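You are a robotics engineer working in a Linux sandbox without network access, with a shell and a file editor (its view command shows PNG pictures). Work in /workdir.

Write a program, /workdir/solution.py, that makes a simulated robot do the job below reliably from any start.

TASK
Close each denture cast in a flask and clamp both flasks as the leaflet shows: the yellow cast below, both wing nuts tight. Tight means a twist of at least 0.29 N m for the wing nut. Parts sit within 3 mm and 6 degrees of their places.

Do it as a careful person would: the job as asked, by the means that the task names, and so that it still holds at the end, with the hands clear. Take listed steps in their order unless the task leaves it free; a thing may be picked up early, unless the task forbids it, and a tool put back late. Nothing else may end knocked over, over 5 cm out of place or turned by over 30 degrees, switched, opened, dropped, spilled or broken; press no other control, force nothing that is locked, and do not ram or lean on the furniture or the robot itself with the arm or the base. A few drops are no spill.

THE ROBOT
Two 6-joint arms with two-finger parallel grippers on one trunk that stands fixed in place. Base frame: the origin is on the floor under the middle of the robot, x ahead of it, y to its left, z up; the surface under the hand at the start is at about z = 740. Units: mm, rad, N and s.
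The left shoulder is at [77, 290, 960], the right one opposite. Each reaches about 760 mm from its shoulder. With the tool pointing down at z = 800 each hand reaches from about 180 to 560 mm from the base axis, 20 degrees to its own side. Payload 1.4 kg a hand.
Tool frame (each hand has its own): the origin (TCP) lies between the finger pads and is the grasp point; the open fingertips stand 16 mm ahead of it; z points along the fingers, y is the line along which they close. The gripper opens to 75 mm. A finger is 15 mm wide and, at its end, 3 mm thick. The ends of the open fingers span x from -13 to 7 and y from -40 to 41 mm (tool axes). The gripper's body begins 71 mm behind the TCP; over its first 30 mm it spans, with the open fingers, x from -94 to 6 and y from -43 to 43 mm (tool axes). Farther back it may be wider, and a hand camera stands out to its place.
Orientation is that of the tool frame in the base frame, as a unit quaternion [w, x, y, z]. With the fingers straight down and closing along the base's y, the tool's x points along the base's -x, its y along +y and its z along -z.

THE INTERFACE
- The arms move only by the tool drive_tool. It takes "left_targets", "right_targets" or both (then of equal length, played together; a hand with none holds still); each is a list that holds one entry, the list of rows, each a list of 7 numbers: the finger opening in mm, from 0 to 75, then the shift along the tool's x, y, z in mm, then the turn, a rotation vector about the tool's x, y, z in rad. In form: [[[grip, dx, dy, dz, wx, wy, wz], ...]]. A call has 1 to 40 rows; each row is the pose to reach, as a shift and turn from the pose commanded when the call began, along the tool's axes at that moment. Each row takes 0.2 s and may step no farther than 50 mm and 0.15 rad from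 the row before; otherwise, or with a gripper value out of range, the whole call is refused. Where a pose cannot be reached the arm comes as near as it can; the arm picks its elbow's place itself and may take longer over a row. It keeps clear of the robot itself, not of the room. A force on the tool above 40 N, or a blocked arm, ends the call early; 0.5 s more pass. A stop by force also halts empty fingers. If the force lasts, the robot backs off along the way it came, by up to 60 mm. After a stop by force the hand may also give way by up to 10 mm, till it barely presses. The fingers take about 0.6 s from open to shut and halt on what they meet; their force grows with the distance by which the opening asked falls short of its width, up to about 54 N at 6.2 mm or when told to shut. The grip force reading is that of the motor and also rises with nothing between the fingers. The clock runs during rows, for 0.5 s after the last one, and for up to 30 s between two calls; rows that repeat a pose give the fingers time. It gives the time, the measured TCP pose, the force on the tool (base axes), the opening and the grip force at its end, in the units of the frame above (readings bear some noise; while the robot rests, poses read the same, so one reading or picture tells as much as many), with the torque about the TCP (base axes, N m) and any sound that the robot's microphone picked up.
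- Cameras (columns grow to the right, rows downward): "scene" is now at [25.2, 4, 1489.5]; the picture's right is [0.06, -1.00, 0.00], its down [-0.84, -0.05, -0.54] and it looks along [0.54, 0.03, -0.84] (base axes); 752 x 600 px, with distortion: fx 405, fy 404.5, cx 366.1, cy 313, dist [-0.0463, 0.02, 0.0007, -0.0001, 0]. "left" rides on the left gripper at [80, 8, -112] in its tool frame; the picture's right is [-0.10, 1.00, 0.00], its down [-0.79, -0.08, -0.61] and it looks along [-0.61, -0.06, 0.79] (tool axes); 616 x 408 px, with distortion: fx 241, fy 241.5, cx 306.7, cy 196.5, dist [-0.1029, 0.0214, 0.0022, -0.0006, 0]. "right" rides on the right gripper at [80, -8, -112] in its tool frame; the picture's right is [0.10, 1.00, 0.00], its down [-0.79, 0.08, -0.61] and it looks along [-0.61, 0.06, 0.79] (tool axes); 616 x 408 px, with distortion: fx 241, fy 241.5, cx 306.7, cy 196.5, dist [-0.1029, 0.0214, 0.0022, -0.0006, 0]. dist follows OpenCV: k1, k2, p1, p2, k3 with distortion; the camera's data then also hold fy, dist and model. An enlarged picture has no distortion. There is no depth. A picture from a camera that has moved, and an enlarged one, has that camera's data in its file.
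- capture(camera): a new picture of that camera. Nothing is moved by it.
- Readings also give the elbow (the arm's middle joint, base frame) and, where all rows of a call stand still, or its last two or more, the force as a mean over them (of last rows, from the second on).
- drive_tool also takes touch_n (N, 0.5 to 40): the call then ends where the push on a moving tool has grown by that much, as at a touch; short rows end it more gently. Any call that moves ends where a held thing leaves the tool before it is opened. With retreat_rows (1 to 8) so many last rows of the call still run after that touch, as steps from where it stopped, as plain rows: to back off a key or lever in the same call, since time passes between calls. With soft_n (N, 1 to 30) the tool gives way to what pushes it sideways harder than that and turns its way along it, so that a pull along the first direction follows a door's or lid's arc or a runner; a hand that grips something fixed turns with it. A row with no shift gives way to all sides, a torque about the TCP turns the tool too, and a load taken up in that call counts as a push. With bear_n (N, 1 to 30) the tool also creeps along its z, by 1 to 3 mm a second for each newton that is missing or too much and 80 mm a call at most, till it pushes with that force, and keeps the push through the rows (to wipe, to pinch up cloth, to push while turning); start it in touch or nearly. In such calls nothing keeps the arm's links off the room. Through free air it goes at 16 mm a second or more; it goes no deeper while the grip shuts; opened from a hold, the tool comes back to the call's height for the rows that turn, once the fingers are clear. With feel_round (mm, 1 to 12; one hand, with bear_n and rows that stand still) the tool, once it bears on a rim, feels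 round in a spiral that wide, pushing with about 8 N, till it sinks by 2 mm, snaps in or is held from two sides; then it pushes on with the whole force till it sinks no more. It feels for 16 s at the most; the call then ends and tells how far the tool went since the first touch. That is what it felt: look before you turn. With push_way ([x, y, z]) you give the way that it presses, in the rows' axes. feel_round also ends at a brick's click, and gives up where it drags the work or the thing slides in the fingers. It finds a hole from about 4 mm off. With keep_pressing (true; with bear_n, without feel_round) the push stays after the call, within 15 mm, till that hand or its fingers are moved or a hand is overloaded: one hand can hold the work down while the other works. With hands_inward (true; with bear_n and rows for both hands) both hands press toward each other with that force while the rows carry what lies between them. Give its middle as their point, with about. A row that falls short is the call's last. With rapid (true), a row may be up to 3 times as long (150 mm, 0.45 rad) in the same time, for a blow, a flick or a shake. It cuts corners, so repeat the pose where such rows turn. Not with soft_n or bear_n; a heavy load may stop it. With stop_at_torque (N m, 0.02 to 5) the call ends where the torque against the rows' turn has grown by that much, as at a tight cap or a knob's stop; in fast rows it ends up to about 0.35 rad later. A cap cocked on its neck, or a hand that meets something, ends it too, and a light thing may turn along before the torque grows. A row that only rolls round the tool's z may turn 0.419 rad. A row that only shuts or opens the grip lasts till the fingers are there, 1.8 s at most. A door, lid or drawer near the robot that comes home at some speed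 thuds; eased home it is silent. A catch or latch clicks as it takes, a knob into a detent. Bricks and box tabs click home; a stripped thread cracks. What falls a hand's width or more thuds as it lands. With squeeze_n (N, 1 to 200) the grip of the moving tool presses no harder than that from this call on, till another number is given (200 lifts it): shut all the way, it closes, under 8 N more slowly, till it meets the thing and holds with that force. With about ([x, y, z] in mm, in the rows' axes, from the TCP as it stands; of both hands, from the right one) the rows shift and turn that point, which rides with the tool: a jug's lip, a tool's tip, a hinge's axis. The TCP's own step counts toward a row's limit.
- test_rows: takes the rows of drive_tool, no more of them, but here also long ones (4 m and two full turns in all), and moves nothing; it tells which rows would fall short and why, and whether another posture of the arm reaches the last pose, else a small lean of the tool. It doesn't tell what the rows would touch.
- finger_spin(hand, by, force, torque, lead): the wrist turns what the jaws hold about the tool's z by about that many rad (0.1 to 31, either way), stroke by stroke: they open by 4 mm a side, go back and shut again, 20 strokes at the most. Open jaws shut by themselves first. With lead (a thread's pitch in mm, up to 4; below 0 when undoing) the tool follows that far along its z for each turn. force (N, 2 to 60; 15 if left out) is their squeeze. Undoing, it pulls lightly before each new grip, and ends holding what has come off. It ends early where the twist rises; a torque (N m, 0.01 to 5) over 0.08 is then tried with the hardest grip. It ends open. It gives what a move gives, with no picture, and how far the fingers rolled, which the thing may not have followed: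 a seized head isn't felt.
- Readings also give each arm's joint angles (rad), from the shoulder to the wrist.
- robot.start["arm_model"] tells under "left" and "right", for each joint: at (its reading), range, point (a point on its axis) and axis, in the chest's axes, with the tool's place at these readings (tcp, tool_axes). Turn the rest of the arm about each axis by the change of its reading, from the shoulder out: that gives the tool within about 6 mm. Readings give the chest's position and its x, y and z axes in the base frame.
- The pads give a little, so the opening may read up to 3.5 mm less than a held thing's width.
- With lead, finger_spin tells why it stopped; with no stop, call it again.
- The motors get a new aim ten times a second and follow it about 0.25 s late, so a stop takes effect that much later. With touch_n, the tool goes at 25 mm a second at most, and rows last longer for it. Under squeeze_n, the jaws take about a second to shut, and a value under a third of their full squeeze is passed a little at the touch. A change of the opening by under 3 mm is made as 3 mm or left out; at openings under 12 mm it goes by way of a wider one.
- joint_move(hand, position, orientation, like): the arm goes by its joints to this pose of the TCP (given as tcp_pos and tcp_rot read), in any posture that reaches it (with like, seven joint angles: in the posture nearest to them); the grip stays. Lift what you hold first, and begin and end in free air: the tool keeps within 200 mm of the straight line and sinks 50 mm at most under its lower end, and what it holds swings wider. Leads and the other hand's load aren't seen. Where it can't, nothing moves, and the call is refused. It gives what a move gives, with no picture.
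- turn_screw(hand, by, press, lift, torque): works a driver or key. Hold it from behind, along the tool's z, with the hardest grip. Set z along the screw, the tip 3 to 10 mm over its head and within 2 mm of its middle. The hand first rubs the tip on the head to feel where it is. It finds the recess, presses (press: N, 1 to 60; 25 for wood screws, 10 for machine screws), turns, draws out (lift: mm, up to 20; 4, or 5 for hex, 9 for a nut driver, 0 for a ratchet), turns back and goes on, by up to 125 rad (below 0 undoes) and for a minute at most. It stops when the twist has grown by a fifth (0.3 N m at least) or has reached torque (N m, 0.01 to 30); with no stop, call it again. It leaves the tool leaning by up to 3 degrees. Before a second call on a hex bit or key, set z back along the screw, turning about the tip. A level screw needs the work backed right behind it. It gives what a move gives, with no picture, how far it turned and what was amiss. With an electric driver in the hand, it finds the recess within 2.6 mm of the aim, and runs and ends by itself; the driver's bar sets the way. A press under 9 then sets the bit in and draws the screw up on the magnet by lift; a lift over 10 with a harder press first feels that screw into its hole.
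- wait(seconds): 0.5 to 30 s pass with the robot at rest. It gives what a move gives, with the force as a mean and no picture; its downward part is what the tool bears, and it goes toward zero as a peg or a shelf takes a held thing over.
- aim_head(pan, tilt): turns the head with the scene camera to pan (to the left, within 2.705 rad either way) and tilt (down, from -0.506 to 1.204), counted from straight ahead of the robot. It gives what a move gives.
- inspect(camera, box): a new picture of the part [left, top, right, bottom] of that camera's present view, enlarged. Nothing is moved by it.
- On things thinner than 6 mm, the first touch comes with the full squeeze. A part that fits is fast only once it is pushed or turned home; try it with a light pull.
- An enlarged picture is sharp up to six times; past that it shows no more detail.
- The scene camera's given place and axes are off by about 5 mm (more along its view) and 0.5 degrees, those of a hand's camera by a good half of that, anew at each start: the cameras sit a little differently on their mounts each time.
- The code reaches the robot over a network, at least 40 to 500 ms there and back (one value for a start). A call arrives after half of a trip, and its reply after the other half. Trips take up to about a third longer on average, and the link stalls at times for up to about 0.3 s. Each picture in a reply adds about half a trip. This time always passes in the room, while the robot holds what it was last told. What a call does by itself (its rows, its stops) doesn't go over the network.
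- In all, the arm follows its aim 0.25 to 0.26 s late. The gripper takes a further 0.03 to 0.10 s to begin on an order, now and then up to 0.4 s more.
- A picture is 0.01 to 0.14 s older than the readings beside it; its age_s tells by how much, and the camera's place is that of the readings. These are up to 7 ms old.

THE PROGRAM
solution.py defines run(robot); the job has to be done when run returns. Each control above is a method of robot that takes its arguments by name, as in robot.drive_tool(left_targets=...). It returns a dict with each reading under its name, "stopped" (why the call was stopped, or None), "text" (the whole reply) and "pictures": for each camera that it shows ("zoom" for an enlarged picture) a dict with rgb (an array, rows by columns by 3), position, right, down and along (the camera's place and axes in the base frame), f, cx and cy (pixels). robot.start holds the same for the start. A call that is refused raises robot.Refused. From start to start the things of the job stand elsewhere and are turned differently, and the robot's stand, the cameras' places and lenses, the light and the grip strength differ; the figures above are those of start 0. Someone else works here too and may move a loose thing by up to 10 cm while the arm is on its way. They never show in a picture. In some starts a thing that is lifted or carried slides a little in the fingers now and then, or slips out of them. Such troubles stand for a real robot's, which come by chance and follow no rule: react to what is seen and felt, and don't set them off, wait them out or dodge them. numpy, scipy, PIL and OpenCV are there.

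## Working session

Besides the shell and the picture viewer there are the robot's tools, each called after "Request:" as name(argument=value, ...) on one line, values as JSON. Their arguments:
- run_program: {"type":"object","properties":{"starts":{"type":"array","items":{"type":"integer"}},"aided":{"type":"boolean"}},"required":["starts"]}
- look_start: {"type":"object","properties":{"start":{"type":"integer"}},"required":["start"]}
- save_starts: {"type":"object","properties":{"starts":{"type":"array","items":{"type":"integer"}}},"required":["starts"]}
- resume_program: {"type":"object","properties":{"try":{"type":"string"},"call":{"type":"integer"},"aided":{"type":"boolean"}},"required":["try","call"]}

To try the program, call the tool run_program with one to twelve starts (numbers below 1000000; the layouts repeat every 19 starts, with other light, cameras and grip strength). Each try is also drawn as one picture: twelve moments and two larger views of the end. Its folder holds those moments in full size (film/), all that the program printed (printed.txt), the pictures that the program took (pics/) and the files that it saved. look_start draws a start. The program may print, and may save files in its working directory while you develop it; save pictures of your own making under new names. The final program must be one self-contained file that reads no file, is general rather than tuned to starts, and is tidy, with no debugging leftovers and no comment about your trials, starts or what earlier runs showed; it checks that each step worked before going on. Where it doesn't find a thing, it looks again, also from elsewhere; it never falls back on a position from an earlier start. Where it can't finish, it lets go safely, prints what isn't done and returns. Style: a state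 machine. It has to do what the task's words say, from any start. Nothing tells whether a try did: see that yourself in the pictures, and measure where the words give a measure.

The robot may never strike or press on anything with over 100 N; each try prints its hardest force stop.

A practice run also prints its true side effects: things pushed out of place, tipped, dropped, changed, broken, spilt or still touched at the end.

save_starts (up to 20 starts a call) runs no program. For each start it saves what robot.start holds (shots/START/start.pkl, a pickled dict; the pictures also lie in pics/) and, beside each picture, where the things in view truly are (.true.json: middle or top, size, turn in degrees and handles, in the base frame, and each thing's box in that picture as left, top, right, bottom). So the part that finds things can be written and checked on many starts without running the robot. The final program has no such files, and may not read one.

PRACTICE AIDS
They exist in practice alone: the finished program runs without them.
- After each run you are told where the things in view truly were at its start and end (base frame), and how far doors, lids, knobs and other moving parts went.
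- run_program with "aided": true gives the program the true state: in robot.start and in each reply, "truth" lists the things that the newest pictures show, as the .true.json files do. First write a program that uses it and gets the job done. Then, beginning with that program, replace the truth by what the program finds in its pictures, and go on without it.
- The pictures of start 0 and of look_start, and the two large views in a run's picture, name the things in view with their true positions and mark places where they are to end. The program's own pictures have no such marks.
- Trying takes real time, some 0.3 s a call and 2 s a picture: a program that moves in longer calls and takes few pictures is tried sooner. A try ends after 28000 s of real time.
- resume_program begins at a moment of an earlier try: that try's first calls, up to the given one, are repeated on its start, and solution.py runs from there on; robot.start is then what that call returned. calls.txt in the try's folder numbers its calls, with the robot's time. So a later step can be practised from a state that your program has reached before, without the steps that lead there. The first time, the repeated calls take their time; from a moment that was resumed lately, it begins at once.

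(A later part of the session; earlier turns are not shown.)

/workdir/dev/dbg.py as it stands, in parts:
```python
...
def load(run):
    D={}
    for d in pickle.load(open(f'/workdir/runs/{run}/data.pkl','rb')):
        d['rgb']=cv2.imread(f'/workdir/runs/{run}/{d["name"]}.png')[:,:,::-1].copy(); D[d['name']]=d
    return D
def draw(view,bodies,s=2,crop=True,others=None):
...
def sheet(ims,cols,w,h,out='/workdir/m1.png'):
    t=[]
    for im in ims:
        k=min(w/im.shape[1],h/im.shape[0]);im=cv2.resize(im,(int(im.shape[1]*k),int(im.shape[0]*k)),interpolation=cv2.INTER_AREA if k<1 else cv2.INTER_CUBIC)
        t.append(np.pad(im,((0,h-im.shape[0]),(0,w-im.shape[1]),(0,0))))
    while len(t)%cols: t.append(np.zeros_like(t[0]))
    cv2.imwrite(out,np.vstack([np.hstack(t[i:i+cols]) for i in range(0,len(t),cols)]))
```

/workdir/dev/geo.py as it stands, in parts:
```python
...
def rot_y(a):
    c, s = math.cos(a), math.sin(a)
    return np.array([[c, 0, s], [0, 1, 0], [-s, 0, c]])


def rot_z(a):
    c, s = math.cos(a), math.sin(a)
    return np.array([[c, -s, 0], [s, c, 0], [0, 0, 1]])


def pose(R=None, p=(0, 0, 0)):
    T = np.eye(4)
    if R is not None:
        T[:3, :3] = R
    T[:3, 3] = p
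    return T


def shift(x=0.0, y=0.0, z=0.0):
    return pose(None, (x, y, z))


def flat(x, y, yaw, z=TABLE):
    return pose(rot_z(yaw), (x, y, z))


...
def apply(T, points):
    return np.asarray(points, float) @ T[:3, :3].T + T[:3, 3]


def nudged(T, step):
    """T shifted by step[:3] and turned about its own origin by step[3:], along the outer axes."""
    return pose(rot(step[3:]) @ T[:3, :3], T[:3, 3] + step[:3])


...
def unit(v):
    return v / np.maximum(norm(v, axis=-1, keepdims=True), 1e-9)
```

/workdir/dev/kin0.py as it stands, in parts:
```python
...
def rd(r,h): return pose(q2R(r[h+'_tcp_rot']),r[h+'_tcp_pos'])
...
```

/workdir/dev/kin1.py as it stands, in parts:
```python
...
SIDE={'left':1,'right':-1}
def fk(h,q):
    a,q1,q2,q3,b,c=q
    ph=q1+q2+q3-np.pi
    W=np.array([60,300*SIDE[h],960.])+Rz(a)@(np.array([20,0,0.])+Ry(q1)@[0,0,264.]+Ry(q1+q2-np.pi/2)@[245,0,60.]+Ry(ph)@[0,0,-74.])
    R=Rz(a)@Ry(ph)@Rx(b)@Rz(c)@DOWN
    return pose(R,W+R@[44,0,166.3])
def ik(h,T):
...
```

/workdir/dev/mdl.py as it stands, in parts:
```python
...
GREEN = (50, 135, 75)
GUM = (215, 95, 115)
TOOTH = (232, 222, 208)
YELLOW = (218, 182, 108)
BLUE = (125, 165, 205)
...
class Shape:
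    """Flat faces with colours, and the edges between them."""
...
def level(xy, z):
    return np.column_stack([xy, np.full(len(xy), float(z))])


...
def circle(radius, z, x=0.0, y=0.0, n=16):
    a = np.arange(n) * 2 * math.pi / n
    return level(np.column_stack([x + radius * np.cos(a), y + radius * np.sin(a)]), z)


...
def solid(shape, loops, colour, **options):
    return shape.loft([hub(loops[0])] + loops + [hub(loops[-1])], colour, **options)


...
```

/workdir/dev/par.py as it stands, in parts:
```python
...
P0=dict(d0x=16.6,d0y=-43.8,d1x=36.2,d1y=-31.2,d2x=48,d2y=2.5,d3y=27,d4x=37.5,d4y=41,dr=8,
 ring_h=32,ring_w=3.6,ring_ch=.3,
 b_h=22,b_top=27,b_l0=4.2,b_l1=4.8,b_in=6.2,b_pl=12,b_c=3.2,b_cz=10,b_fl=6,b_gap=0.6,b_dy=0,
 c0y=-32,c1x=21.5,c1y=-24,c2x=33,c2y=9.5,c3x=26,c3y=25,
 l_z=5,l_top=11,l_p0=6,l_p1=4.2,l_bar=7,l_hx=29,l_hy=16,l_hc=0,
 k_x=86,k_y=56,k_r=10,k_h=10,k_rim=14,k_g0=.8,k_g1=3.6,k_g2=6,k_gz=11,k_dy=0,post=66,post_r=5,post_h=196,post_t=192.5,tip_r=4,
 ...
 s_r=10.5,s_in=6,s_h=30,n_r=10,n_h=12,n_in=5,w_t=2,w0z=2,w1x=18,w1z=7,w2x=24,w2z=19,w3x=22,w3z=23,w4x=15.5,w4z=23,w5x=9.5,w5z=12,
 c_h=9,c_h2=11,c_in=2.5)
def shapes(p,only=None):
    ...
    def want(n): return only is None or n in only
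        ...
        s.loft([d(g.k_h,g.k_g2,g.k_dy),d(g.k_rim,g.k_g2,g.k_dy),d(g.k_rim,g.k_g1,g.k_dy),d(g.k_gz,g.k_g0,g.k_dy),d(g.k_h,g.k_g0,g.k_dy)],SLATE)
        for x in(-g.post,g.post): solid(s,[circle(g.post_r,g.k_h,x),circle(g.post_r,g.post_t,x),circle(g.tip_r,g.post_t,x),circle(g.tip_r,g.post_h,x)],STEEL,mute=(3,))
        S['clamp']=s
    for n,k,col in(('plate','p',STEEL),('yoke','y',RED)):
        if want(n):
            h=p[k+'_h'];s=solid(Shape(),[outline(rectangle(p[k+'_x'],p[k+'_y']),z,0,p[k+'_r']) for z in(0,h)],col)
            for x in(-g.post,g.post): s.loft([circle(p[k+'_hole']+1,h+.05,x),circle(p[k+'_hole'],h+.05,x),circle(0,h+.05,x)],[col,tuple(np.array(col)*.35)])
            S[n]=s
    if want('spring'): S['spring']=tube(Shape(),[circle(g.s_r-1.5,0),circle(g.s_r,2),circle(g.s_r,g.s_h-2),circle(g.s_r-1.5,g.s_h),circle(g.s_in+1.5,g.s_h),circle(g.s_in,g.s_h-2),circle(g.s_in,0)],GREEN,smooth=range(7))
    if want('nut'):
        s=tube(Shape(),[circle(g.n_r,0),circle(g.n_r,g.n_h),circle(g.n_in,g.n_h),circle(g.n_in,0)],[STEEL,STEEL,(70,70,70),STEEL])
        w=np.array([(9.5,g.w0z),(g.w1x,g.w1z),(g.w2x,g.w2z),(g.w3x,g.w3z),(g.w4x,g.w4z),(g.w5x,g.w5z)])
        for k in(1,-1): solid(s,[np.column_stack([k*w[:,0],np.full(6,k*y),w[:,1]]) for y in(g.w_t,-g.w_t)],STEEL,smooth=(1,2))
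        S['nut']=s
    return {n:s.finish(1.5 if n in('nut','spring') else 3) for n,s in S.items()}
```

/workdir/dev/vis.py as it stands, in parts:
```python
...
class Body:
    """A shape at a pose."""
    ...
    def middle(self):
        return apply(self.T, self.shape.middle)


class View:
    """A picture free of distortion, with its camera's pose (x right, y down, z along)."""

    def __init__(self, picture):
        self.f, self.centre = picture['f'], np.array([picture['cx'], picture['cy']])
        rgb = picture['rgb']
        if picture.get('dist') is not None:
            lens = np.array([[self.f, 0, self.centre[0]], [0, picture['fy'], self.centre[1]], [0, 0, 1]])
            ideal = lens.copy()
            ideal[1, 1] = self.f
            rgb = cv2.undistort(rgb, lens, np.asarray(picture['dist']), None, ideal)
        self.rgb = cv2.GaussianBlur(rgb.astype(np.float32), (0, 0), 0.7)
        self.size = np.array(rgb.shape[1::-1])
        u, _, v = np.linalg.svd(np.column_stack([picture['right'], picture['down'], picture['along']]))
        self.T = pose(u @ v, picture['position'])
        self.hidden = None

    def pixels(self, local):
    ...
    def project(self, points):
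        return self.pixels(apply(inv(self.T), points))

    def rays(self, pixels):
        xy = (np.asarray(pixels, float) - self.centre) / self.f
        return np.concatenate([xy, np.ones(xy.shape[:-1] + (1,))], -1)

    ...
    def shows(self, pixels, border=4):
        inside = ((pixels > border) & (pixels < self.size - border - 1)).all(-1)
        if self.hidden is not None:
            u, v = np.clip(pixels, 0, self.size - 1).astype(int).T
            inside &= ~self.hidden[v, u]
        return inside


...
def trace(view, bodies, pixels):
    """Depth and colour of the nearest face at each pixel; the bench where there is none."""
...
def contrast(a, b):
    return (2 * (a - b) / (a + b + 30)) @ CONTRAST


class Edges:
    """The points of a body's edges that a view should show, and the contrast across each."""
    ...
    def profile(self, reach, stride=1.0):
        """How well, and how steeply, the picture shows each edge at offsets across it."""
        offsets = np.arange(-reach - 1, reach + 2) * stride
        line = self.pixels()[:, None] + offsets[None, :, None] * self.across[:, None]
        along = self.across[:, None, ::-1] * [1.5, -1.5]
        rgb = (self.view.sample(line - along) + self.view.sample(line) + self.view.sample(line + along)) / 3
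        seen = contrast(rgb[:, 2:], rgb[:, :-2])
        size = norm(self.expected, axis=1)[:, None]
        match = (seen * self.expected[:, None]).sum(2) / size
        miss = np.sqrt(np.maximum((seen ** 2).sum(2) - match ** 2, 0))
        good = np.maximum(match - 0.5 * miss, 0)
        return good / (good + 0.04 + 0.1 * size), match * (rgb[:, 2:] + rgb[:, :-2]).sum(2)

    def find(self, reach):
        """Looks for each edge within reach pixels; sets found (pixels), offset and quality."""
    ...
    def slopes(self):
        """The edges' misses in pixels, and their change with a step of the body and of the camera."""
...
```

View /workdir/m1.png

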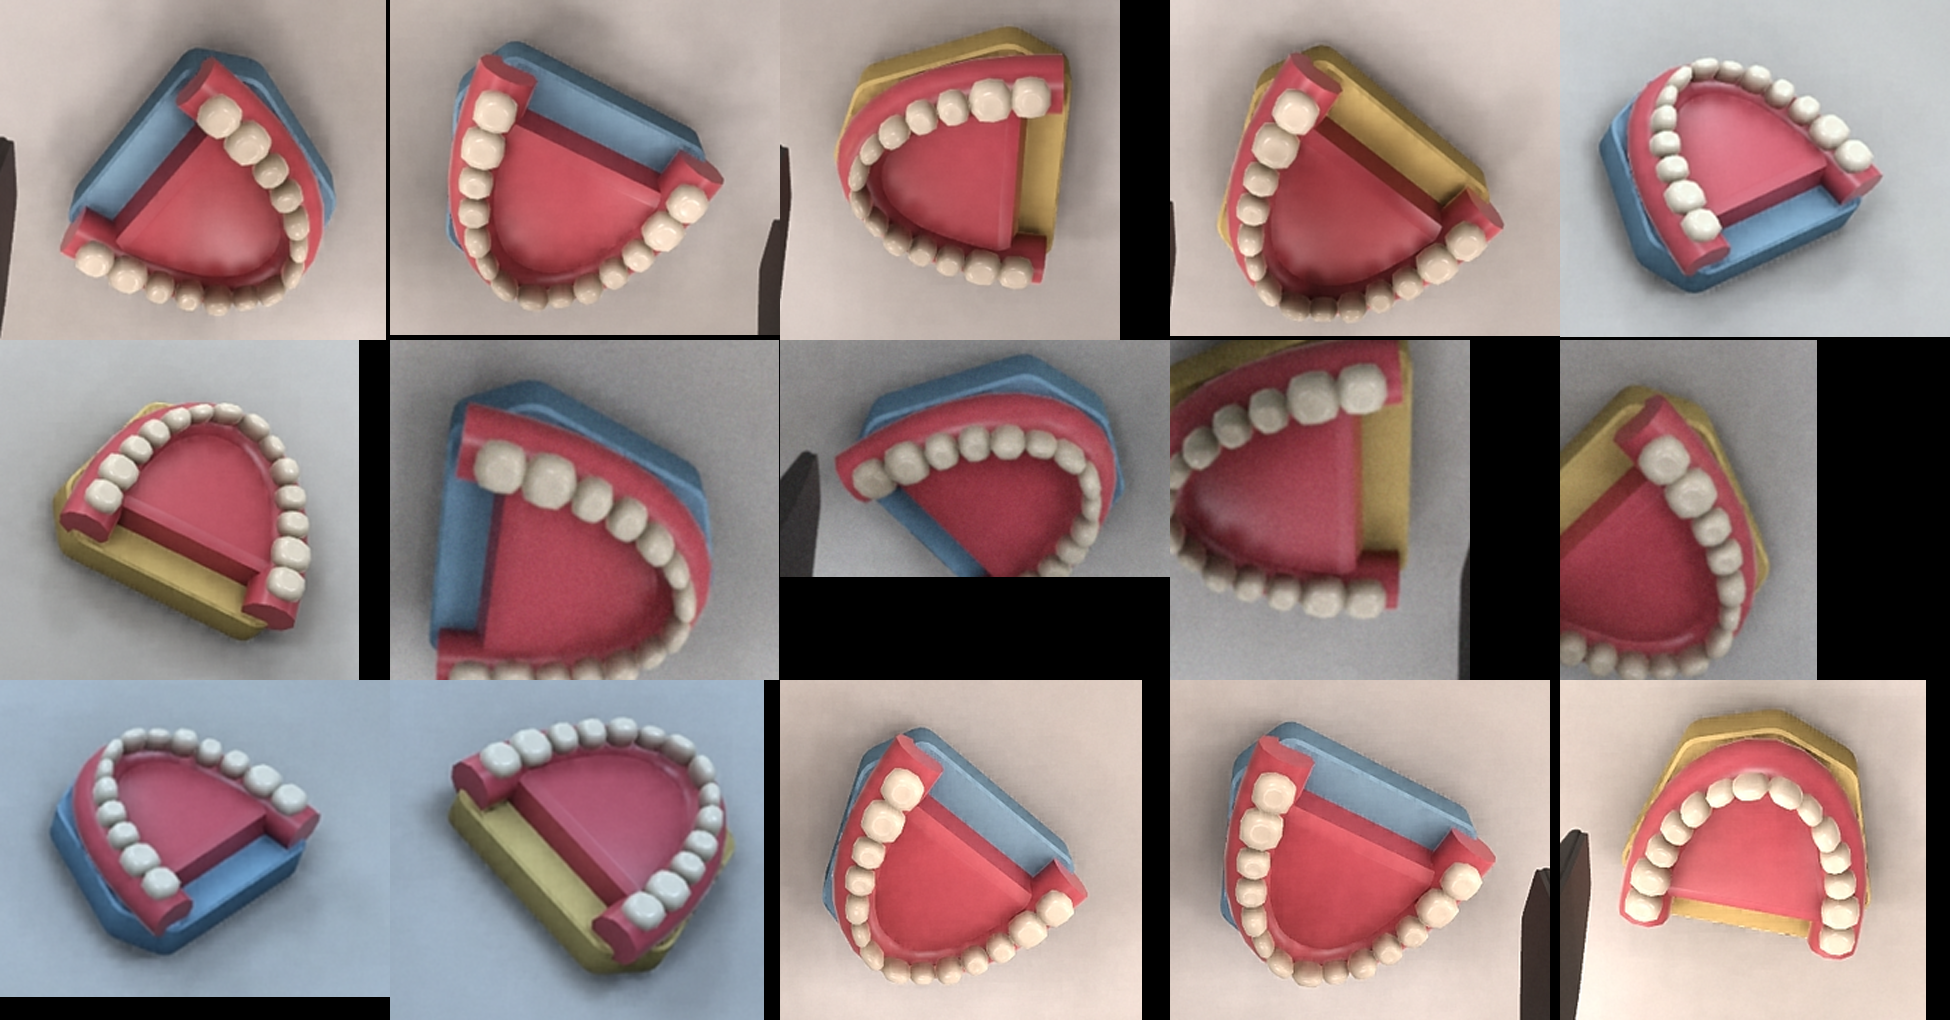

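```bash
cd /workdir/dev; python3 - <<'E'
s=open('vis.py').read()
s=s.replace('''class View:
    """A picture free of distortion, with its camera's pose (x right, y down, z along)."""

    def __init__(self, picture):
''','''class Camera:
    """A camera's pose (x right, y down, z along), and the bodies that move with it."""

    def __init__(self, T, riders=()):
        self.T, self.riders = T, list(riders)

    def move(self, T):
        for rider in self.riders:
            rider.move(T @ inv(self.T) @ rider.T)
        self.T = T


def stated_pose(picture):
    u, _, v = np.linalg.svd(np.column_stack([picture['right'], picture['down'], picture['along']]))
    return pose(u @ v, picture['position'])


class View:
    """A picture free of distortion."""

    def __init__(self, picture, camera=None):
''').replace('''        u, _, v = np.linalg.svd(np.column_stack([picture['right'], picture['down'], picture['along']]))
        self.T = pose(u @ v, picture['position'])
        self.hidden = None
''','''        self.camera = camera or Camera(stated_pose(picture))
        self.hidden = None
        self.pyramid = {}

    @property
    def T(self):
        return self.camera.T

    def gradients(self, scale):
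        """The contrasts across columns and across rows, in the picture shrunk by that scale."""
        if scale not in self.pyramid:
            small = cv2.resize(self.rgb, None, fx=1 / scale, fy=1 / scale, interpolation=cv2.INTER_AREA)
            small = np.pad(cv2.GaussianBlur(small, (0, 0), 0.6), ((1, 1), (1, 1), (0, 0)), 'edge')
            self.pyramid[scale] = np.stack([contrast(small[1:-1, 2:], small[1:-1, :-2]),
                                            contrast(small[2:, 1:-1], small[:-2, 1:-1])], 2).astype(np.float32)
        return self.pyramid[scale]
''').replace('''        return apply(self.T, self.shape.middle)
''','''        return apply(self.T, self.shape.middle)

    def move(self, T):
        self.T = T
''').replace('''        size = norm(self.expected, axis=1)[:, None]
        match = (seen * self.expected[:, None]).sum(2) / size
        miss = np.sqrt(np.maximum((seen ** 2).sum(2) - match ** 2, 0))
        good = np.maximum(match - 0.5 * miss, 0)
        return good / (good + 0.04 + 0.1 * size), match * (rgb[:, 2:] + rgb[:, :-2]).sum(2)
''','''        quality, match = self.agreement(seen)
        return quality, match * (rgb[:, 2:] + rgb[:, :-2]).sum(2)

    def agreement(self, seen):
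        size = norm(self.expected, axis=1)[:, None].astype(np.float32)
        match = np.einsum('nkc,nc->nk', seen, self.expected.astype(np.float32)) / size
        miss = np.sqrt(np.maximum(np.einsum('nkc,nkc->nk', seen, seen) - match ** 2, 0))
        good = np.maximum(match - 0.5 * miss, 0)
        return good / (good + 0.04 + 0.1 * size), match

    def motion(self, owner):
        """How each pixel moves with a step of the body or of the camera."""
        world, pixels = apply(self.body.T, self.points), self.pixels()
        steps = np.eye(6) * np.array([1, 1, 1, 0.01, 0.01, 0.01]) * (1 if owner is self.body else -1)
        moved = [world + step[:3] + np.cross(step[3:], world - owner.T[:3, 3]) for step in steps]
        return np.stack([(self.view.project(points) - pixels) / abs(step.sum())
                         for points, step in zip(moved, steps)], 2)

    def score(self, pixels, scale):
        """The summed match of the edges for each of many placings (points x placings x 2)."""
        field = self.view.gradients(scale)
        cells = np.clip((pixels + 0.5) / scale, 0, np.array(field.shape[1::-1]) - 1).astype(int)
        both = field[cells[..., 1], cells[..., 0]]
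        seen = np.einsum('nkac,na->nkc', both, self.across.astype(np.float32))
        return self.weights @ self.agreement(seen)[0]
''')
s+='''def information(spread):
    """From the spreads of x, y, z (mm) and of the turns about them (degrees)."""
    return np.diag(1 / (np.array(spread, float) * [1, 1, 1, rad(1), rad(1), rad(1)]) ** 2)


def refine(pairs, priors, scene, reaches=(6, 3, 3), most=400):
    """Fits the poses of the bodies and cameras in priors {owner: (pose, information)} to the pictures.

    Returns the information of the fit, in the order of priors.
    """
    slot = {owner: slice(6 * k, 6 * k + 6) for k, owner in enumerate(priors)}
    for reach in reaches:
        groups = [edges for edges in (Edges(view, body, scene, most) for view, body in pairs) if len(edges) > 2]
        for edges in groups:
            edges.find(reach)
        for tolerance in (reach / 2, reach / 3, reach / 4):
            H, g = np.zeros((6 * len(slot),) * 2), np.zeros(6 * len(slot))
            for owner, (T, info) in priors.items():
                H[slot[owner], slot[owner]] += info
                g[slot[owner]] += info @ gap(owner.T, T)
            for edges in groups:
                miss, by_body, by_camera = edges.slopes()
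                weight = 0.3 * edges.quality * edges.weights / (1 + (miss / tolerance) ** 2)
                parts = [(slot[owner], J) for owner, J in ((edges.body, by_body), (edges.view.camera, by_camera))
                         if owner in slot]
                for rows, J in parts:
                    g[rows] += J.T @ (weight * miss)
                    for columns, K in parts:
                        H[rows, columns] += J.T @ (weight[:, None] * K)
            step = -np.linalg.solve(H, g)
            for owner in priors:
                owner.move(nudged(owner.T, step[slot[owner]]))
    return H


def sweep(pairs, owner, info, scene, tries=1200, most=160):
    """Moves a body or camera to the best match of edges within its spread, coarse to fine."""
    share = max(30, most // len(pairs))
    groups = [edges for edges in (Edges(view, body, scene, 2 * share) for view, body in pairs) if len(edges) > 2]
    if not groups:
        return 0.0
    motions = [edges.motion(owner) for edges in groups]
    starts = [edges.pixels() for edges in groups]
    J = np.concatenate(motions).reshape(-1, 6)
    effect = J.T @ J / len(J)
    blur = math.sqrt(np.trace(effect @ np.linalg.inv(info)))
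    scale = int(2 ** np.clip(round(math.log2(max(blur, 1) / 4)), 0, 3))
    chance = np.random.default_rng(0)
    steps = chance.standard_normal((tries, 6)) @ np.linalg.cholesky(np.linalg.inv(info)).T
    steps[0] = 0
    total = sum(edges.weights.sum() for edges in groups)
    for fineness in [scale] + [scale >> k for k in range(4) if scale >> k] + [0.5]:
        score = sum(edges.score(start[:, None] + (motion @ steps.T).transpose(0, 2, 1), max(fineness, 1))
                    for edges, start, motion in zip(groups, starts, motions)) / total
        score -= 0.004 * ((steps @ info) * steps).sum(1)
        best = steps[np.argsort(-score)[:12]]
        jitter = np.linalg.cholesky(np.linalg.inv(2 * info + effect / (0.6 * fineness) ** 2)).T
        steps = np.vstack([best, np.repeat(best, 30, 0) + chance.standard_normal((360, 6)) @ jitter])
    owner.move(nudged(owner.T, best[0]))
    return float(score.max())


def support(pairs, scene):
    """The share of the visible edges that are where they should be, and how many are visible."""
    groups = [Edges(view, body, scene) for view, body in pairs]
    total = sum(edges.weights.sum() for edges in groups)
    return sum(edges.support() * edges.weights.sum() for edges in groups) / max(total, 1e-6), total


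'''
open('vis.py','w').write(s)
s=open('par.py').read()
s=s.replace("c_h=9,c_h2=11,c_in=2.5)","""c_h=9,c_h2=10.5,c_in=1.5,a_x=25,a_y=26,a_b=48,a_z=15,a_w=6.2,a_h=5.5,pal_y=16,pal_z=17,t_z=22.3,t_h=3.8,
 t0=.17,t1=.43,t2=.66,t3=.86,t4=1.04,t5=1.24,t6=1.44,t_x=25,t_b=48,ta0=4.3,ta1=3.8,ta2=4.8,tw0=2.8,tw1=4,tw2=4.8,cs=0)
P0.update(post=68,s_in=6.2)
import os,json
if os.path.exists('/workdir/dev/P.json'): P0.update(json.load(open('/workdir/dev/P.json')))""")
s=s.replace("    return {n:s.finish","""    for n,col in(('yellow',YELLOW),('blue',BLUE)):
        if not want(n): continue
        s=solid(Shape(),[c(0),c(g.c_h),c(g.c_h2,-g.c_in)],col,mute=(3,))
        def arch(t,A,B): return np.array([A*np.sin(t),g.a_y-B*np.cos(t),0]),unit(np.array([A*np.cos(t),B*np.sin(t),0]))
        a=np.arange(10)*np.pi/5;L=[]
        for t in np.linspace(-np.pi/2,np.pi/2,15):
            c0,w=arch(t,g.a_x,g.a_b);L.append(c0+UP*g.a_z+np.outer(g.a_w*np.cos(a),np.cross(UP,w))+np.outer(g.a_h*np.sin(a),UP))
        solid(s,L,GUM,smooth=range(2,15))
        t1=math.acos((g.a_y-g.pal_y)/g.a_b);xy=np.array([arch(t,g.a_x,g.a_b)[0][:2] for t in np.linspace(-t1,t1,7)])
        solid(s,[level(xy,g.c_h2),level(xy,g.pal_z)],GUM)
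        for k in range(7):
            for sg in(1,-1):
                c0,w=arch(sg*p['t%d'%k],g.t_x,g.t_b);j=[0,0,1,1,1,2,2][k];F=pose(np.column_stack([w*p['ta%d'%j],np.cross(UP,w)*p['tw%d'%j],UP*g.t_h]),c0+UP*g.t_z)
                solid(s,[apply(F,circle(r,z,n=8)) for r,z in((.85,-.7),(1.04,0),(.9,.6),(.5,1))],TOOTH,smooth=range(9))
        S[n]=s
    return {n:s.finish""")
s=s.replace("circle(g.s_in,0)],GREEN,smooth=range(7))","circle(g.s_in,0)],[GREEN]*4+[(30,85,48),(22,55,34),GREEN],smooth=(0,1,2,3,4,6))")
open('par.py','w').write(s)
E
cat > fitgeo.py <<'E'
from dbg import *
from par import *
import sys,time,json
K={'flask clamp':'clamp','flask bottom':'bottom','flask ring':'ring','flask lid':'lid','pressure plate':'plate','red yoke':'yoke','green spring':'spring','wing nut':'nut','yellow denture cast':'yellow','blue denture cast':'blue'}
S=shapes(P0)
def things(d):
    t=d['truth'];return [x for x in (t['things'] if isinstance(t,dict) else t) if x['name'] in K]
def body(t):
    k=K[t['name']];return Body(k,S[k],flat(*t['centre'][:2],rad(t['yaw']))@shift(-S[k].middle[0],-S[k].middle[1]))
LEVEL=information([.4,.4,.01,.01,.01,.35])
def setup(run):
    D=load(run);B={}
    def get(d):
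        out=[]
        for t in things(d):
            key=(t['name'],tuple(t['centre']))
            if key not in B: B[key]=body(t)
            out.append(B[key])
        return out
    allb=get(D['scene']);cam=Camera(stated_pose(D['scene']));pairs=[];priors={cam:(cam.T,information([8,8,8,1,1,1]))}
    v=View(D['scene'],cam);sweep([(v,b) for b in allb],cam,priors[cam][1],allb,most=500);refine([(v,b) for b in allb],priors,allb)
    views={}
    for n,d in D.items():
        if n[:2]=='s_':
            v=View(d,cam);views[n]=v;bs=get(d);pairs+=[(v,b) for b in bs if v.shows(v.project(b.middle),30)]
    refine(pairs,priors,allb,(6,4,3))
    print(run,'scene',np.round(gap(cam.T,priors[cam][0])*[1,1,1,57.3,57.3,57.3],2),support(pairs,allb))
    hand=[]
    for n,d in D.items():
        if n[:2]=='h_' and n[-1]!='z':
            c=Camera(stated_pose(d));T0=c.T;bs=get(d);v=View(d,c);vz=View(D[n+'_z'],c);views[n]=v;views[n+'_z']=vz
            for w in(v,vz):
                yy,xx=np.mgrid[:w.size[1],:w.size[0]];dark=w.rgb.max(2)<.42*np.percentile(w.rgb.max(2),80);grey=np.ptp(w.rgb,axis=2)<22
                lab,_=ndimage.label(ndimage.binary_opening(dark&grey,iterations=2));r=w.rays(np.stack([xx,yy],-1))
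                ids=np.unique(lab[(r[...,1]>-.05)&(abs(r[...,0])<.6)&(abs(r[...,0])>.24)]);w.hidden=ndimage.binary_dilation(np.isin(lab,ids[ids>0]),iterations=5)|((r[...,1]>.33)&(abs(r[...,0])<.7))
            if not bs: continue
            info=np.linalg.inv(np.linalg.inv(information([4,4,4,.3,.3,.3]))+(lambda A:A@np.linalg.inv(information([.01,.01,.01,3,3,3]))@A.T)(np.block([[np.eye(3),np.cross(np.eye(3),-T0[:3,:3]@[0,0,140.]).T*-1],[np.zeros((3,3)),np.eye(3)]]).T.T))
            info=information([9,9,9,3,3,3])
            pp=[(v,b) for b in bs];sweep(pp,c,info,bs,tries=4000,most=300);refine(pp,{c:(T0,info)},bs,(8,5,3,3))
            pp+=[(vz,b) for b in bs if vz.shows(vz.project(b.middle),0)];refine(pp,{c:(T0,info)},bs,(4,3))
            su=support(pp,bs)
            if su[0]>.5: pairs+=pp;priors[c]=(T0,info);hand.append((n,d,c))
            else: print('  bad',n,np.round(su,2))
    for b in B.values(): priors[b]=(b.T,LEVEL)
    return dict(D=D,pairs=pairs,priors=priors,bodies=list(B.values()),views=views,hand=hand,cam=cam)
if __name__=='__main__':
    t=time.time();R=[setup('009_start%d'%s) for s in(1,4,9)];print(time.time()-t)
    for r in R:
        for d in r['D'].values(): d.pop('rgb')
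        for v in r['views'].values(): v.pyramid={};v.rgb=v.rgb.astype(np.uint8)
    pickle.dump(R,open('R.pkl','wb'))
E
python3 fitgeo.py
```

```text
009_start1 scene [ 0.27  3.45  0.24 -0.01 -0.28  0.11] (np.float64(0.706216929964535), np.float64(8695.748164702649))
009_start4 scene [-3.13 -3.42  0.23  0.12 -0.34 -0.  ] (np.float64(0.6454885774741972), np.float64(8996.614056492072))
  bad h_right_yellow_denture_cast2_1 [4.9000e-01 6.8761e+02]
  bad h_right_blue_denture_cast6_1 [4.9000e-01 8.6892e+02]
009_start9 scene [ 3.88  2.62 -2.26 -0.41  0.02  0.43] (np.float64(0.7047766265340194), np.float64(7712.77372557701))
39.060216188430786
```

```bash
cd /workdir/dev; cat > fit2.py <<'E'
from dbg import *
from par import *
import json,sys
R=pickle.load(open('R.pkl','rb'))
for r in R:
    for v in r['views'].values(): v.rgb=v.rgb.astype(np.float32)
p=dict(P0);P00=dict(P0)
fixed={'b_c','b_cz','b_fl','b_gap','b_dy','cs','l_hc'}
names=[n for n in p if n not in fixed]
for it in range(int(sys.argv[1])):
    S=shapes(p);dE={}
    for j,n in enumerate(names):
        h=.002 if n[0]=='t' and n[1].isdigit() else .02
        q=dict(p);q[n]+=h;S2=shapes(q)
        for k in S:
            d=(S2[k].edges-S[k].edges)/h
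            if abs(d).max()>1e-6: dE.setdefault(k,[]).append((j,d))
    owners=[o for r in R for o in r['priors']];slot={o:np.arange(6*i,6*i+6) for i,o in enumerate(owners)};N=6*len(owners)
    G=[]
    for r in R:
        for b in r['bodies']: b.shape=S[b.kind]
        for v,b in r['pairs']:
            e=Edges(v,b,r['bodies'],500)
            if len(e)>3: e.find(6 if it<2 and len(sys.argv)<3 else 3);G.append(e)
    H=np.zeros((N+len(names),)*2);g=np.zeros(len(H));stat={}
    for r in R:
        for o,(T,info) in r['priors'].items(): H[np.ix_(slot[o],slot[o])]+=info;g[slot[o]]+=info@gap(o.T,T)
    for j,n in enumerate(names):
        s=(.05 if n[0]=='t' and n[1].isdigit() else 1.)**-2;H[N+j,N+j]+=s;g[N+j]+=s*(p[n]-P00[n])
    for e in G:
        m,Jb,Jc=e.slopes();w=.3*e.quality*e.weights/(1+(m/(2 if it<2 and len(sys.argv)<3 else 1))**2)*(1 if e.view.f>450 else .3);sh=e.body.shape;ie=sh.on_edge[e.index];t=sh.at[e.index][:,None]
        pull=Jb[:,:3]@e.body.T[:3,:3];Js=np.stack([((d[ie,0]*(1-t)+d[ie,1]*t)*pull).sum(1) for j,d in dE[e.body.kind]],1)
        J=np.hstack([Jb,Jc,Js]);ix=np.concatenate([slot[e.body],slot[e.view.camera],[N+j for j,d in dE[e.body.kind]]])
        H[np.ix_(ix,ix)]+=J.T@(w[:,None]*J);g[ix]+=J.T@(w*m)
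        a=stat.setdefault(e.body.kind,np.zeros(2));a+=[(e.quality*np.exp(-.5*(m/1.5)**2))@e.weights,e.weights.sum()]
    st=-np.linalg.solve(H,g)
    for o in owners: o.move(nudged(o.T,st[slot[o]]))
    for j,n in enumerate(names): p[n]+=1.3*st[N+j]
    if it%3==0: print(it,{k:round(float(a[0]/a[1]),2) for k,a in stat.items()})
print(' '.join(f'{n}={p[n]:.2f}' for n in names))
json.dump({k:round(float(v),3) for k,v in p.items()},open('P.json','w'))
S=shapes(p)
for r in R:
    for b in r['bodies']: b.shape=S[b.kind]
    for v in r['views'].values(): v.rgb=v.rgb.astype(np.uint8)
pickle.dump(R,open('R.pkl','wb'))
E
time python3 fit2.py 13
cat > show.py <<'E'
from dbg import *
import sys
R=pickle.load(open('R.pkl','rb'));ims=[]
for k,i in[('yellow',0),('blue',3),('bottom',2),('bottom',7),('lid',3),('clamp',1),('spring',3),('nut',4)]:
    c=[(v,b,r) for r in R for v,b in r['pairs'] if b.kind==k and 500<v.f<900 and v.shows(v.project(b.middle),100) and norm(b.middle-v.T[:3,3])<330] or [(v,b,r) for r in R for v,b in r['pairs'] if b.kind==k and v.f>900]
    v,b,r=c[i%len(c)];v.rgb=v.rgb.astype(np.float32);ims.append(draw(v,[b],3,others=r['bodies']))
sheet(ims,4,490,450)
E
python3 show.py
```

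```text
0 {'clamp': 0.62, 'lid': 0.79, 'yoke': 0.87, 'spring': 0.75, 'nut': 0.77, 'bottom': 0.7, 'ring': 0.8, 'yellow': 0.51, 'blue': 0.5, 'plate': 0.66}
3 {'clamp': 0.86, 'lid': 0.84, 'yoke': 0.93, 'spring': 0.84, 'nut': 0.82, 'bottom': 0.84, 'ring': 0.87, 'yellow': 0.75, 'blue': 0.75, 'plate': 0.7}
6 {'clamp': 0.89, 'lid': 0.84, 'yoke': 0.93, 'spring': 0.84, 'nut': 0.82, 'bottom': 0.84, 'ring': 0.87, 'yellow': 0.74, 'blue': 0.75, 'plate': 0.7}
9 {'clamp': 0.89, 'lid': 0.84, 'yoke': 0.93, 'spring': 0.84, 'nut': 0.82, 'bottom': 0.84, 'ring': 0.87, 'yellow': 0.74, 'blue': 0.75, 'plate': 0.7}
12 {'clamp': 0.89, 'lid': 0.84, 'yoke': 0.93, 'spring': 0.84, 'nut': 0.82, 'bottom': 0.84, 'ring': 0.87, 'yellow': 0.74, 'blue': 0.75, 'plate': 0.7}
d0x=15.89 d0y=-43.69 d1x=35.81 d1y=-30.76 d2x=47.73 d2y=0.07 d3y=26.54 d4x=38.09 d4y=40.78 dr=8.74 ring_h=31.81 ring_w=3.75 ring_ch=0.30 b_h=21.72 b_top=26.62 b_l0=4.10 b_l1=5.80 b_in=7.13 b_pl=12.92 c0y=-31.82 c1x=20.25 c1y=-24.18 c2x=32.93 c2y=11.30 c3x=25.35 c3y=26.12 l_z=5.21 l_top=10.40 l_p0=4.61 l_p1=3.87 l_bar=6.95 l_hx=29.04 l_hy=16.07 k_x=85.78 k_y=55.42 k_r=11.26 k_h=13.11 k_rim=17.21 k_g0=0.94 k_g1=3.56 k_g2=6.22 k_gz=13.88 k_dy=0.05 post=68.00 post_r=4.83 post_h=195.14 post_t=191.94 tip_r=4.16 p_x=83.07 p_y=24.07 p_r=10.02 p_h=9.69 p_hole=5.70 y_x=82.78 y_y=12.86 y_r=8.48 y_h=11.46 y_hole=5.66 s_r=10.06 s_in=6.61 s_h=30.07 n_r=9.90 n_h=12.22 n_in=5.26 w_t=1.76 w0z=0.46 w1x=17.18 w1z=5.89 w2x=23.68 w2z=17.02 w3x=21.95 w3z=22.82 w4x=15.39 w4z=22.19 w5x=8.71 w5z=11.62 c_h=10.41 c_h2=9.18 c_in=1.53 a_x=25.19 a_y=23.52 a_b=46.91 a_z=14.81 a_w=6.62 a_h=6.14 pal_y=15.13 pal_z=19.35 t_z=22.60 t_h=3.55 t0=0.15 t1=0.43 t2=0.63 t3=0.84 t4=1.03 t5=1.23 t6=1.43 t_x=25.20 t_b=47.04 ta0=4.50 ta1=3.53 ta2=4.55 tw0=2.32 tw1=3.97 tw2=5.09
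real	1m14.761s
user	1m36.240s
sys	0m0.808s
```

View /workdir/m1.png

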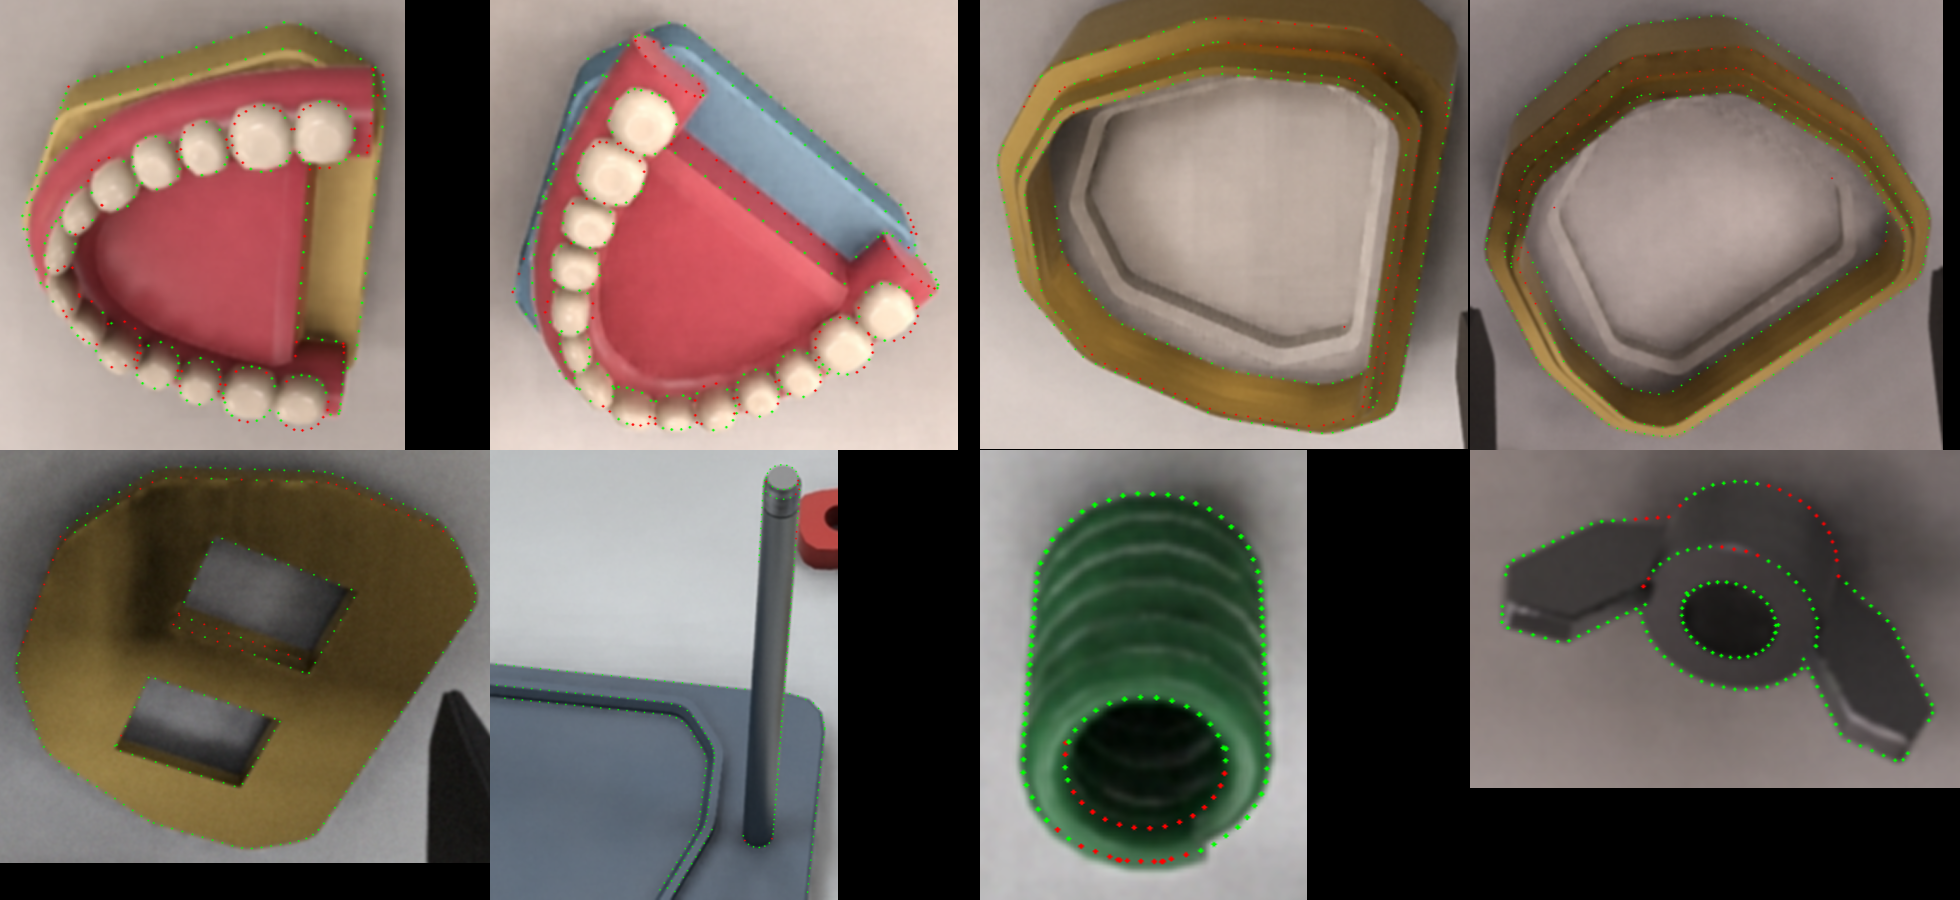

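```bash
cd /workdir/dev; cat > kerr.py <<'E'
from dbg import *
import kin1
from scipy.optimize import least_squares
np.set_printoptions(linewidth=200,suppress=True,precision=1)
R=pickle.load(open('R.pkl','rb'));DEG=np.array([1,1,1,57.3,57.3,57.3]);out=[]
for r in R:
    for h in('left','right'):
        L=[]
        for n,d,c in r['hand']:
            if d['cam']!=h: continue
            T=kin1.rd(d['reading'],h);M=inv(T)@stated_pose(d);q=kin1.ik(h,T)
            L.append((q,c.T,M,T))
        out.append((h,L))
pickle.dump(out,open('K.pkl','wb'))
for h,L in out[4:5]+out[1:2]:
    print(h,L[0][2][:3,3])
    for q,C,M,T in L: print(np.round(q*57.3),gap(C@inv(M),T)*DEG)
def fkl(h,q):
    a,q1,q2,q3,b,c=q;ph=q1+q2+q3-np.pi;B=np.array([60,300*kin1.SIDE[h],960.]);Z=rot_z(a)
    S=B+Z@[20,0,0];E=S+Z@rot_y(q1)@[0,0,264];P=E+Z@rot_y(q1+q2-np.pi/2)@[245,0,60];W=P+Z@rot_y(ph)@[0,0,-74];T=kin1.fk(h,q)
    return [B,S,E,P,W,W],[UP,Z[:,1],Z[:,1],Z[:,1],(Z@rot_y(ph))[:,0],-T[:3,2]],T
def grav(h,q):
    p,a,T=fkl(h,q);m=[(1,(p[1]+p[2])/2,1.3),(2,(p[2]+p[3])/2,1.0),(3,(p[3]+p[4])/2,.45),(4,p[4],.4),(5,apply(T,[-40,0,-95]),.7)]
    return np.array([sum(a[j]@np.cross(x-p[j],[0,0,-9.81e-3*w]) for k,x,w in m if k>=j) for j in range(6)])
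for name,use in[('offs',(1,0,0)),('offs+flex',(1,1,0)),('offs+flex+sign',(1,1,1))]:
  print(name)
  for h,L in out:
    G=[grav(h,x[0]) for x in L]
    def res(p,pr=True):
        o=[]
        for (q,C,M,T),g in zip(L,G):
            F=kin1.fk(h,q+(p[:6]+use[1]*p[12:18]*g+use[2]*p[18:24]*np.tanh(g/.05))/1000)@M@pose(rot(p[9:12]/1000),p[6:9])
            o.append(gap(C@inv(M),F@inv(M))*DEG*[1,1,1,3,3,3])
        return np.concatenate(o+[p[:6]/50,p[6:9]/3,p[9:12]/6,p[12:]/20]) if pr else np.array(o)/[1,1,1,3,3,3]
    s=least_squares(res,np.zeros(24),loss='soft_l1');print(' ',h,len(L),'rms',np.sqrt((res(s.x,False)**2).mean(0)),s.x[:6],s.x[6:12],s.x[12:18] if use[1] else '',s.x[18:] if use[2] else '')
E
python3 kerr.py
```

```text
left [  79.1    7.2 -111.4]
[-36.  53.  35.  81.  -1.  -5.] [-3.6  7.7 -4.6  0.8  1.3  2.7]
[-36.  53.  35.  82.  -1.   6.] [-3.6  7.3 -5.6  1.   1.2  2.5]
[-35.  12. 128.  39.  -1. -85.] [ 1.   8.9 -3.   1.1  0.6  2.4]
[-36.  12. 132.  34.  -1. -77.] [ 1.2 10.1 -3.8  1.   0.9  2.5]
[ 16.   7. 134.  33.   0.  -4.] [-2.6 -2.2 -2.2 -1.2  0.2  2.5]
[ 22.   8. 135.  33.  -0.  71.] [ 2.6 -3.7 -2.  -0.8  0.2  2.4]
[-17.  42.  84.  54.  -1.  62.] [-1.5  2.2 -2.4  0.5  1.   2.7]
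[-18.  42.  82.  54.  -1.  32.] [-3.   3.5 -2.5  0.4  0.8  2.9]
[-2. 42. 84. 50. -0.  8.] [-4.4 -0.  -1.9 -0.5  1.   2.3]
[-0. 42. 87. 49. -0. 80.] [ 0.  -2.8 -3.3 -0.2  1.   2.4]
[-44.  33.  97.  48.  -1.  16.] [-2.4  8.2 -4.2  1.2  0.8  2.5]
[-45.  33.  97.  48.  -1. -10.] [-1.1 10.3 -4.   1.3  0.9  2.8]
[ -9.  25. 110.  41.  -0.  13.] [-4.   1.4 -1.5 -0.1  0.8  2.3]
[ -6.  23. 118.  37.  -0.  85.] [-0.1 -1.5 -2.5  0.   0.8  2.3]
[ 3. 60. 51. 55. -0. 51.] [-2.2 -2.2 -3.3 -0.8  1.   2.2]
[ 3. 74. 22. 73. -0. 81.] [-1.8 -3.3 -3.  -0.8  0.9  2.2]
[13. 34. 97. 47.  0. -3.] [-3.1 -1.4 -1.7 -0.9  0.7  2.5]
[ 16.  32. 104.  44.  -0.  87.] [ 2.3 -3.6 -2.3 -0.7  0.7  2.3]
[22. 41. 85. 50.  0. 21.] [-1.9 -4.1 -2.2 -1.   0.3  2.5]
[ 20.  41.  85.  49.   0. -50.] [-4.4  2.8 -3.3 -1.2  0.9  2.9]
right [  79.1   -7.7 -111. ]
[ 39.  47.  46.  81.   1. -20.] [  2.7 -10.7  -0.9  -2.8   1.8   1.3]
[ 39.  47.  45.  81.   1. -10.] [  1.8 -10.3  -1.1  -2.8   2.    1.3]
[-12.   7. 137.  31.   0.  68.] [-0.3  3.8  1.3  0.3  2.8  1.4]
[-14.  15. 128.  36.   0.  16.] [0.9 2.9 4.1 0.6 2.3 1.6]
[ 30.   7. 135.  33.   0.  54.] [ 0.5 -8.2  0.9 -2.   2.1  1.5]
[ 26.  11. 134.  32.   0.  -2.] [-0.  -8.3  2.4 -1.8  2.2  1.7]
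[ -8.  37.  92.  48.  -0. -26.] [-2.1  1.8  3.7  0.4  2.8  1.6]
[-5. 42. 85. 52. -0. 52.] [ 0.8 -0.1  3.5 -0.1  2.8  1.1]
[18. 66. 38. 65.  0. 81.] [-1.6 -6.6 -1.4 -2.1  2.9  1.1]
[18. 71. 28. 73.  0. 96.] [-6.1 -7.6 -3.2 -1.9  2.9  1.1]
offs
  left 12 rms [3.  1.1 0.7 0.3 0.4 0.2] [  2.4 -12.6  48.1 -62.9  -3.   11. ] [-2.1  2.5 -5.  -2.6 -0.2  0.8]  
  right 10 rms [2.  5.  1.6 0.4 0.3 0.2] [-11.6  20.4 -34.3  59.5  -7.6  36.4] [-1.   2.9  2.5  2.8  2.7  1.9]  
  left 12 rms [2.  2.3 0.5 0.2 0.4 0.1] [-17.5  -4.5  21.9 -35.2  26.5 -13.2] [-0.3  0.8 -0.9  0.8 -0.   0.6]  
  right 12 rms [2.3 3.  1.  0.3 0.4 0.2] [  2.4 -10.2  24.8 -38.7 -18.9 -41.6] [ 1.7 -2.5 -8.8 -4.8  1.8  1.3]  
  left 20 rms [1.1 2.7 0.9 0.4 0.3 0.2] [  7.4   8.8 -18.3  24.6  -0.9  36. ] [ 0.  -5.4  0.2  3.4 -1.4 -1.3]  
  right 14 rms [0.7 1.  1.2 0.4 0.3 0.2] [-7.7 -6.9  8.2 -9.9 32.  33.4] [-1.8  1.9 -0.4  4.7  0.7  1. ]  
offs+flex
  left 12 rms [1.9 1.4 0.4 0.3 0.3 0.2] [  2.3 -36.1   1.3 -61.4  -4.4  11.1] [-1.9  0.6 -1.3  0.3  2.   2.6] [-0.   0.5 12.4  2.7  1.2  0.2] 
  right 10 rms [1.7 5.  1.6 0.4 0.3 0.2] [-11.4  14.5  -5.2  63.4  -7.1  36.2] [-1.2  2.1  3.   2.9  2.1  1.6] [-0.   0.8 -7.9 24.6  2.   0.2] 
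  left 12 rms [1.1 2.3 0.5 0.2 0.3 0.1] [-18.7 -16.4 -32.1 -38.9  25.9 -12.4] [ 0.4 -0.6  0.8  3.4 -0.1  0. ] [-0.  -0.2 13.9  3.1 -0.9  0.3] 
  right 12 rms [2.1 2.8 0.7 0.3 0.3 0.2] [  2.6 -49.4  37.7 -28.9 -19.7 -41.7] [ 1.7 -4.9 -3.9 -1.8  2.3  1.6] [-0.   2.3 -2.4 16.6 -2.4  0.6] 
  left 20 rms [1.1 2.6 0.9 0.4 0.3 0.2] [ 7.2  3.4 10.  26.6 -0.8 36.1] [ 0.2 -5.9  0.3  3.7 -1.4 -1.5] [ 0.   0.7 -7.  11.4  3.3  0.5] 
  right 14 rms [0.6 0.9 1.2 0.4 0.2 0.2] [ -7.7 -15.7  -5.3  -9.5  31.9  33.4] [-1.9  1.6  0.4  5.2  0.6  1.1] [  0.    0.4   3.8 -11.5  -3.    0.2] 
offs+flex+sign
  left 12 rms [1.8 1.5 0.5 0.3 0.3 0.2] [  2.3 -30.8   1.5 -61.2  -4.7  11.3] [-1.9  0.7 -1.7  1.2  2.   2.5] [ 0.   0.4 12.4  7.7  0.3  0.2] [ 0.  -4.3  0.2 -2.8  3.   4.2]
  right 10 rms [1.3 4.9 1.7 0.3 0.3 0.2] [-10.9   8.6   2.   52.2  -9.8  35.1] [-0.8  1.8  2.5  8.8  5.7  3.5] [ -0.    1.2 -10.    5.5   0.7   0.2] [-0.   1.4  0.3 13.4 17.9  3.8]
  left 12 rms [0.8 2.2 0.5 0.2 0.2 0.1] [-18.7 -12.3 -64.1 -29.5  26.6 -12.4] [ 0.4 -1.1  1.9 -0.1 -0.8 -0.5] [ 0.  -0.8 22.7  8.7 -0.2  0.2] [ -0.   -1.9  -6.6 -12.7  -6.3   4.3]
  right 12 rms [1.9 2.7 0.7 0.3 0.4 0.2] [  2.6 -42.9  29.5 -24.4 -19.8 -41.8] [ 1.5 -5.  -3.1 -6.3  1.8  1.4] [ 0.   2.3 -1.8 15.4 -0.6  0.5] [  0.   -5.4   4.1  -0.3 -10.6  11.5]
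  left 20 rms [1.1 2.5 0.9 0.4 0.3 0.2] [ 7.2  0.8 18.6 25.7 -2.7 36.2] [ 0.4 -5.9 -0.4  8.1 -1.2 -1.4] [-0.   1.  -9.6 21.4  0.4  0.4] [ 0.   0.1  2.8 -3.  14.1  9.8]
  right 14 rms [0.6 0.9 1.2 0.4 0.2 0.2] [ -7.8 -12.8  -8.7  -3.2  31.9  33.6] [-1.9  1.5  0.9  3.2  0.5  1. ] [-0.   0.3  4.7 -0.4 -0.4  0.2] [ 0.  -2.  -1.4 -6.2 -8.1  4.6]
```

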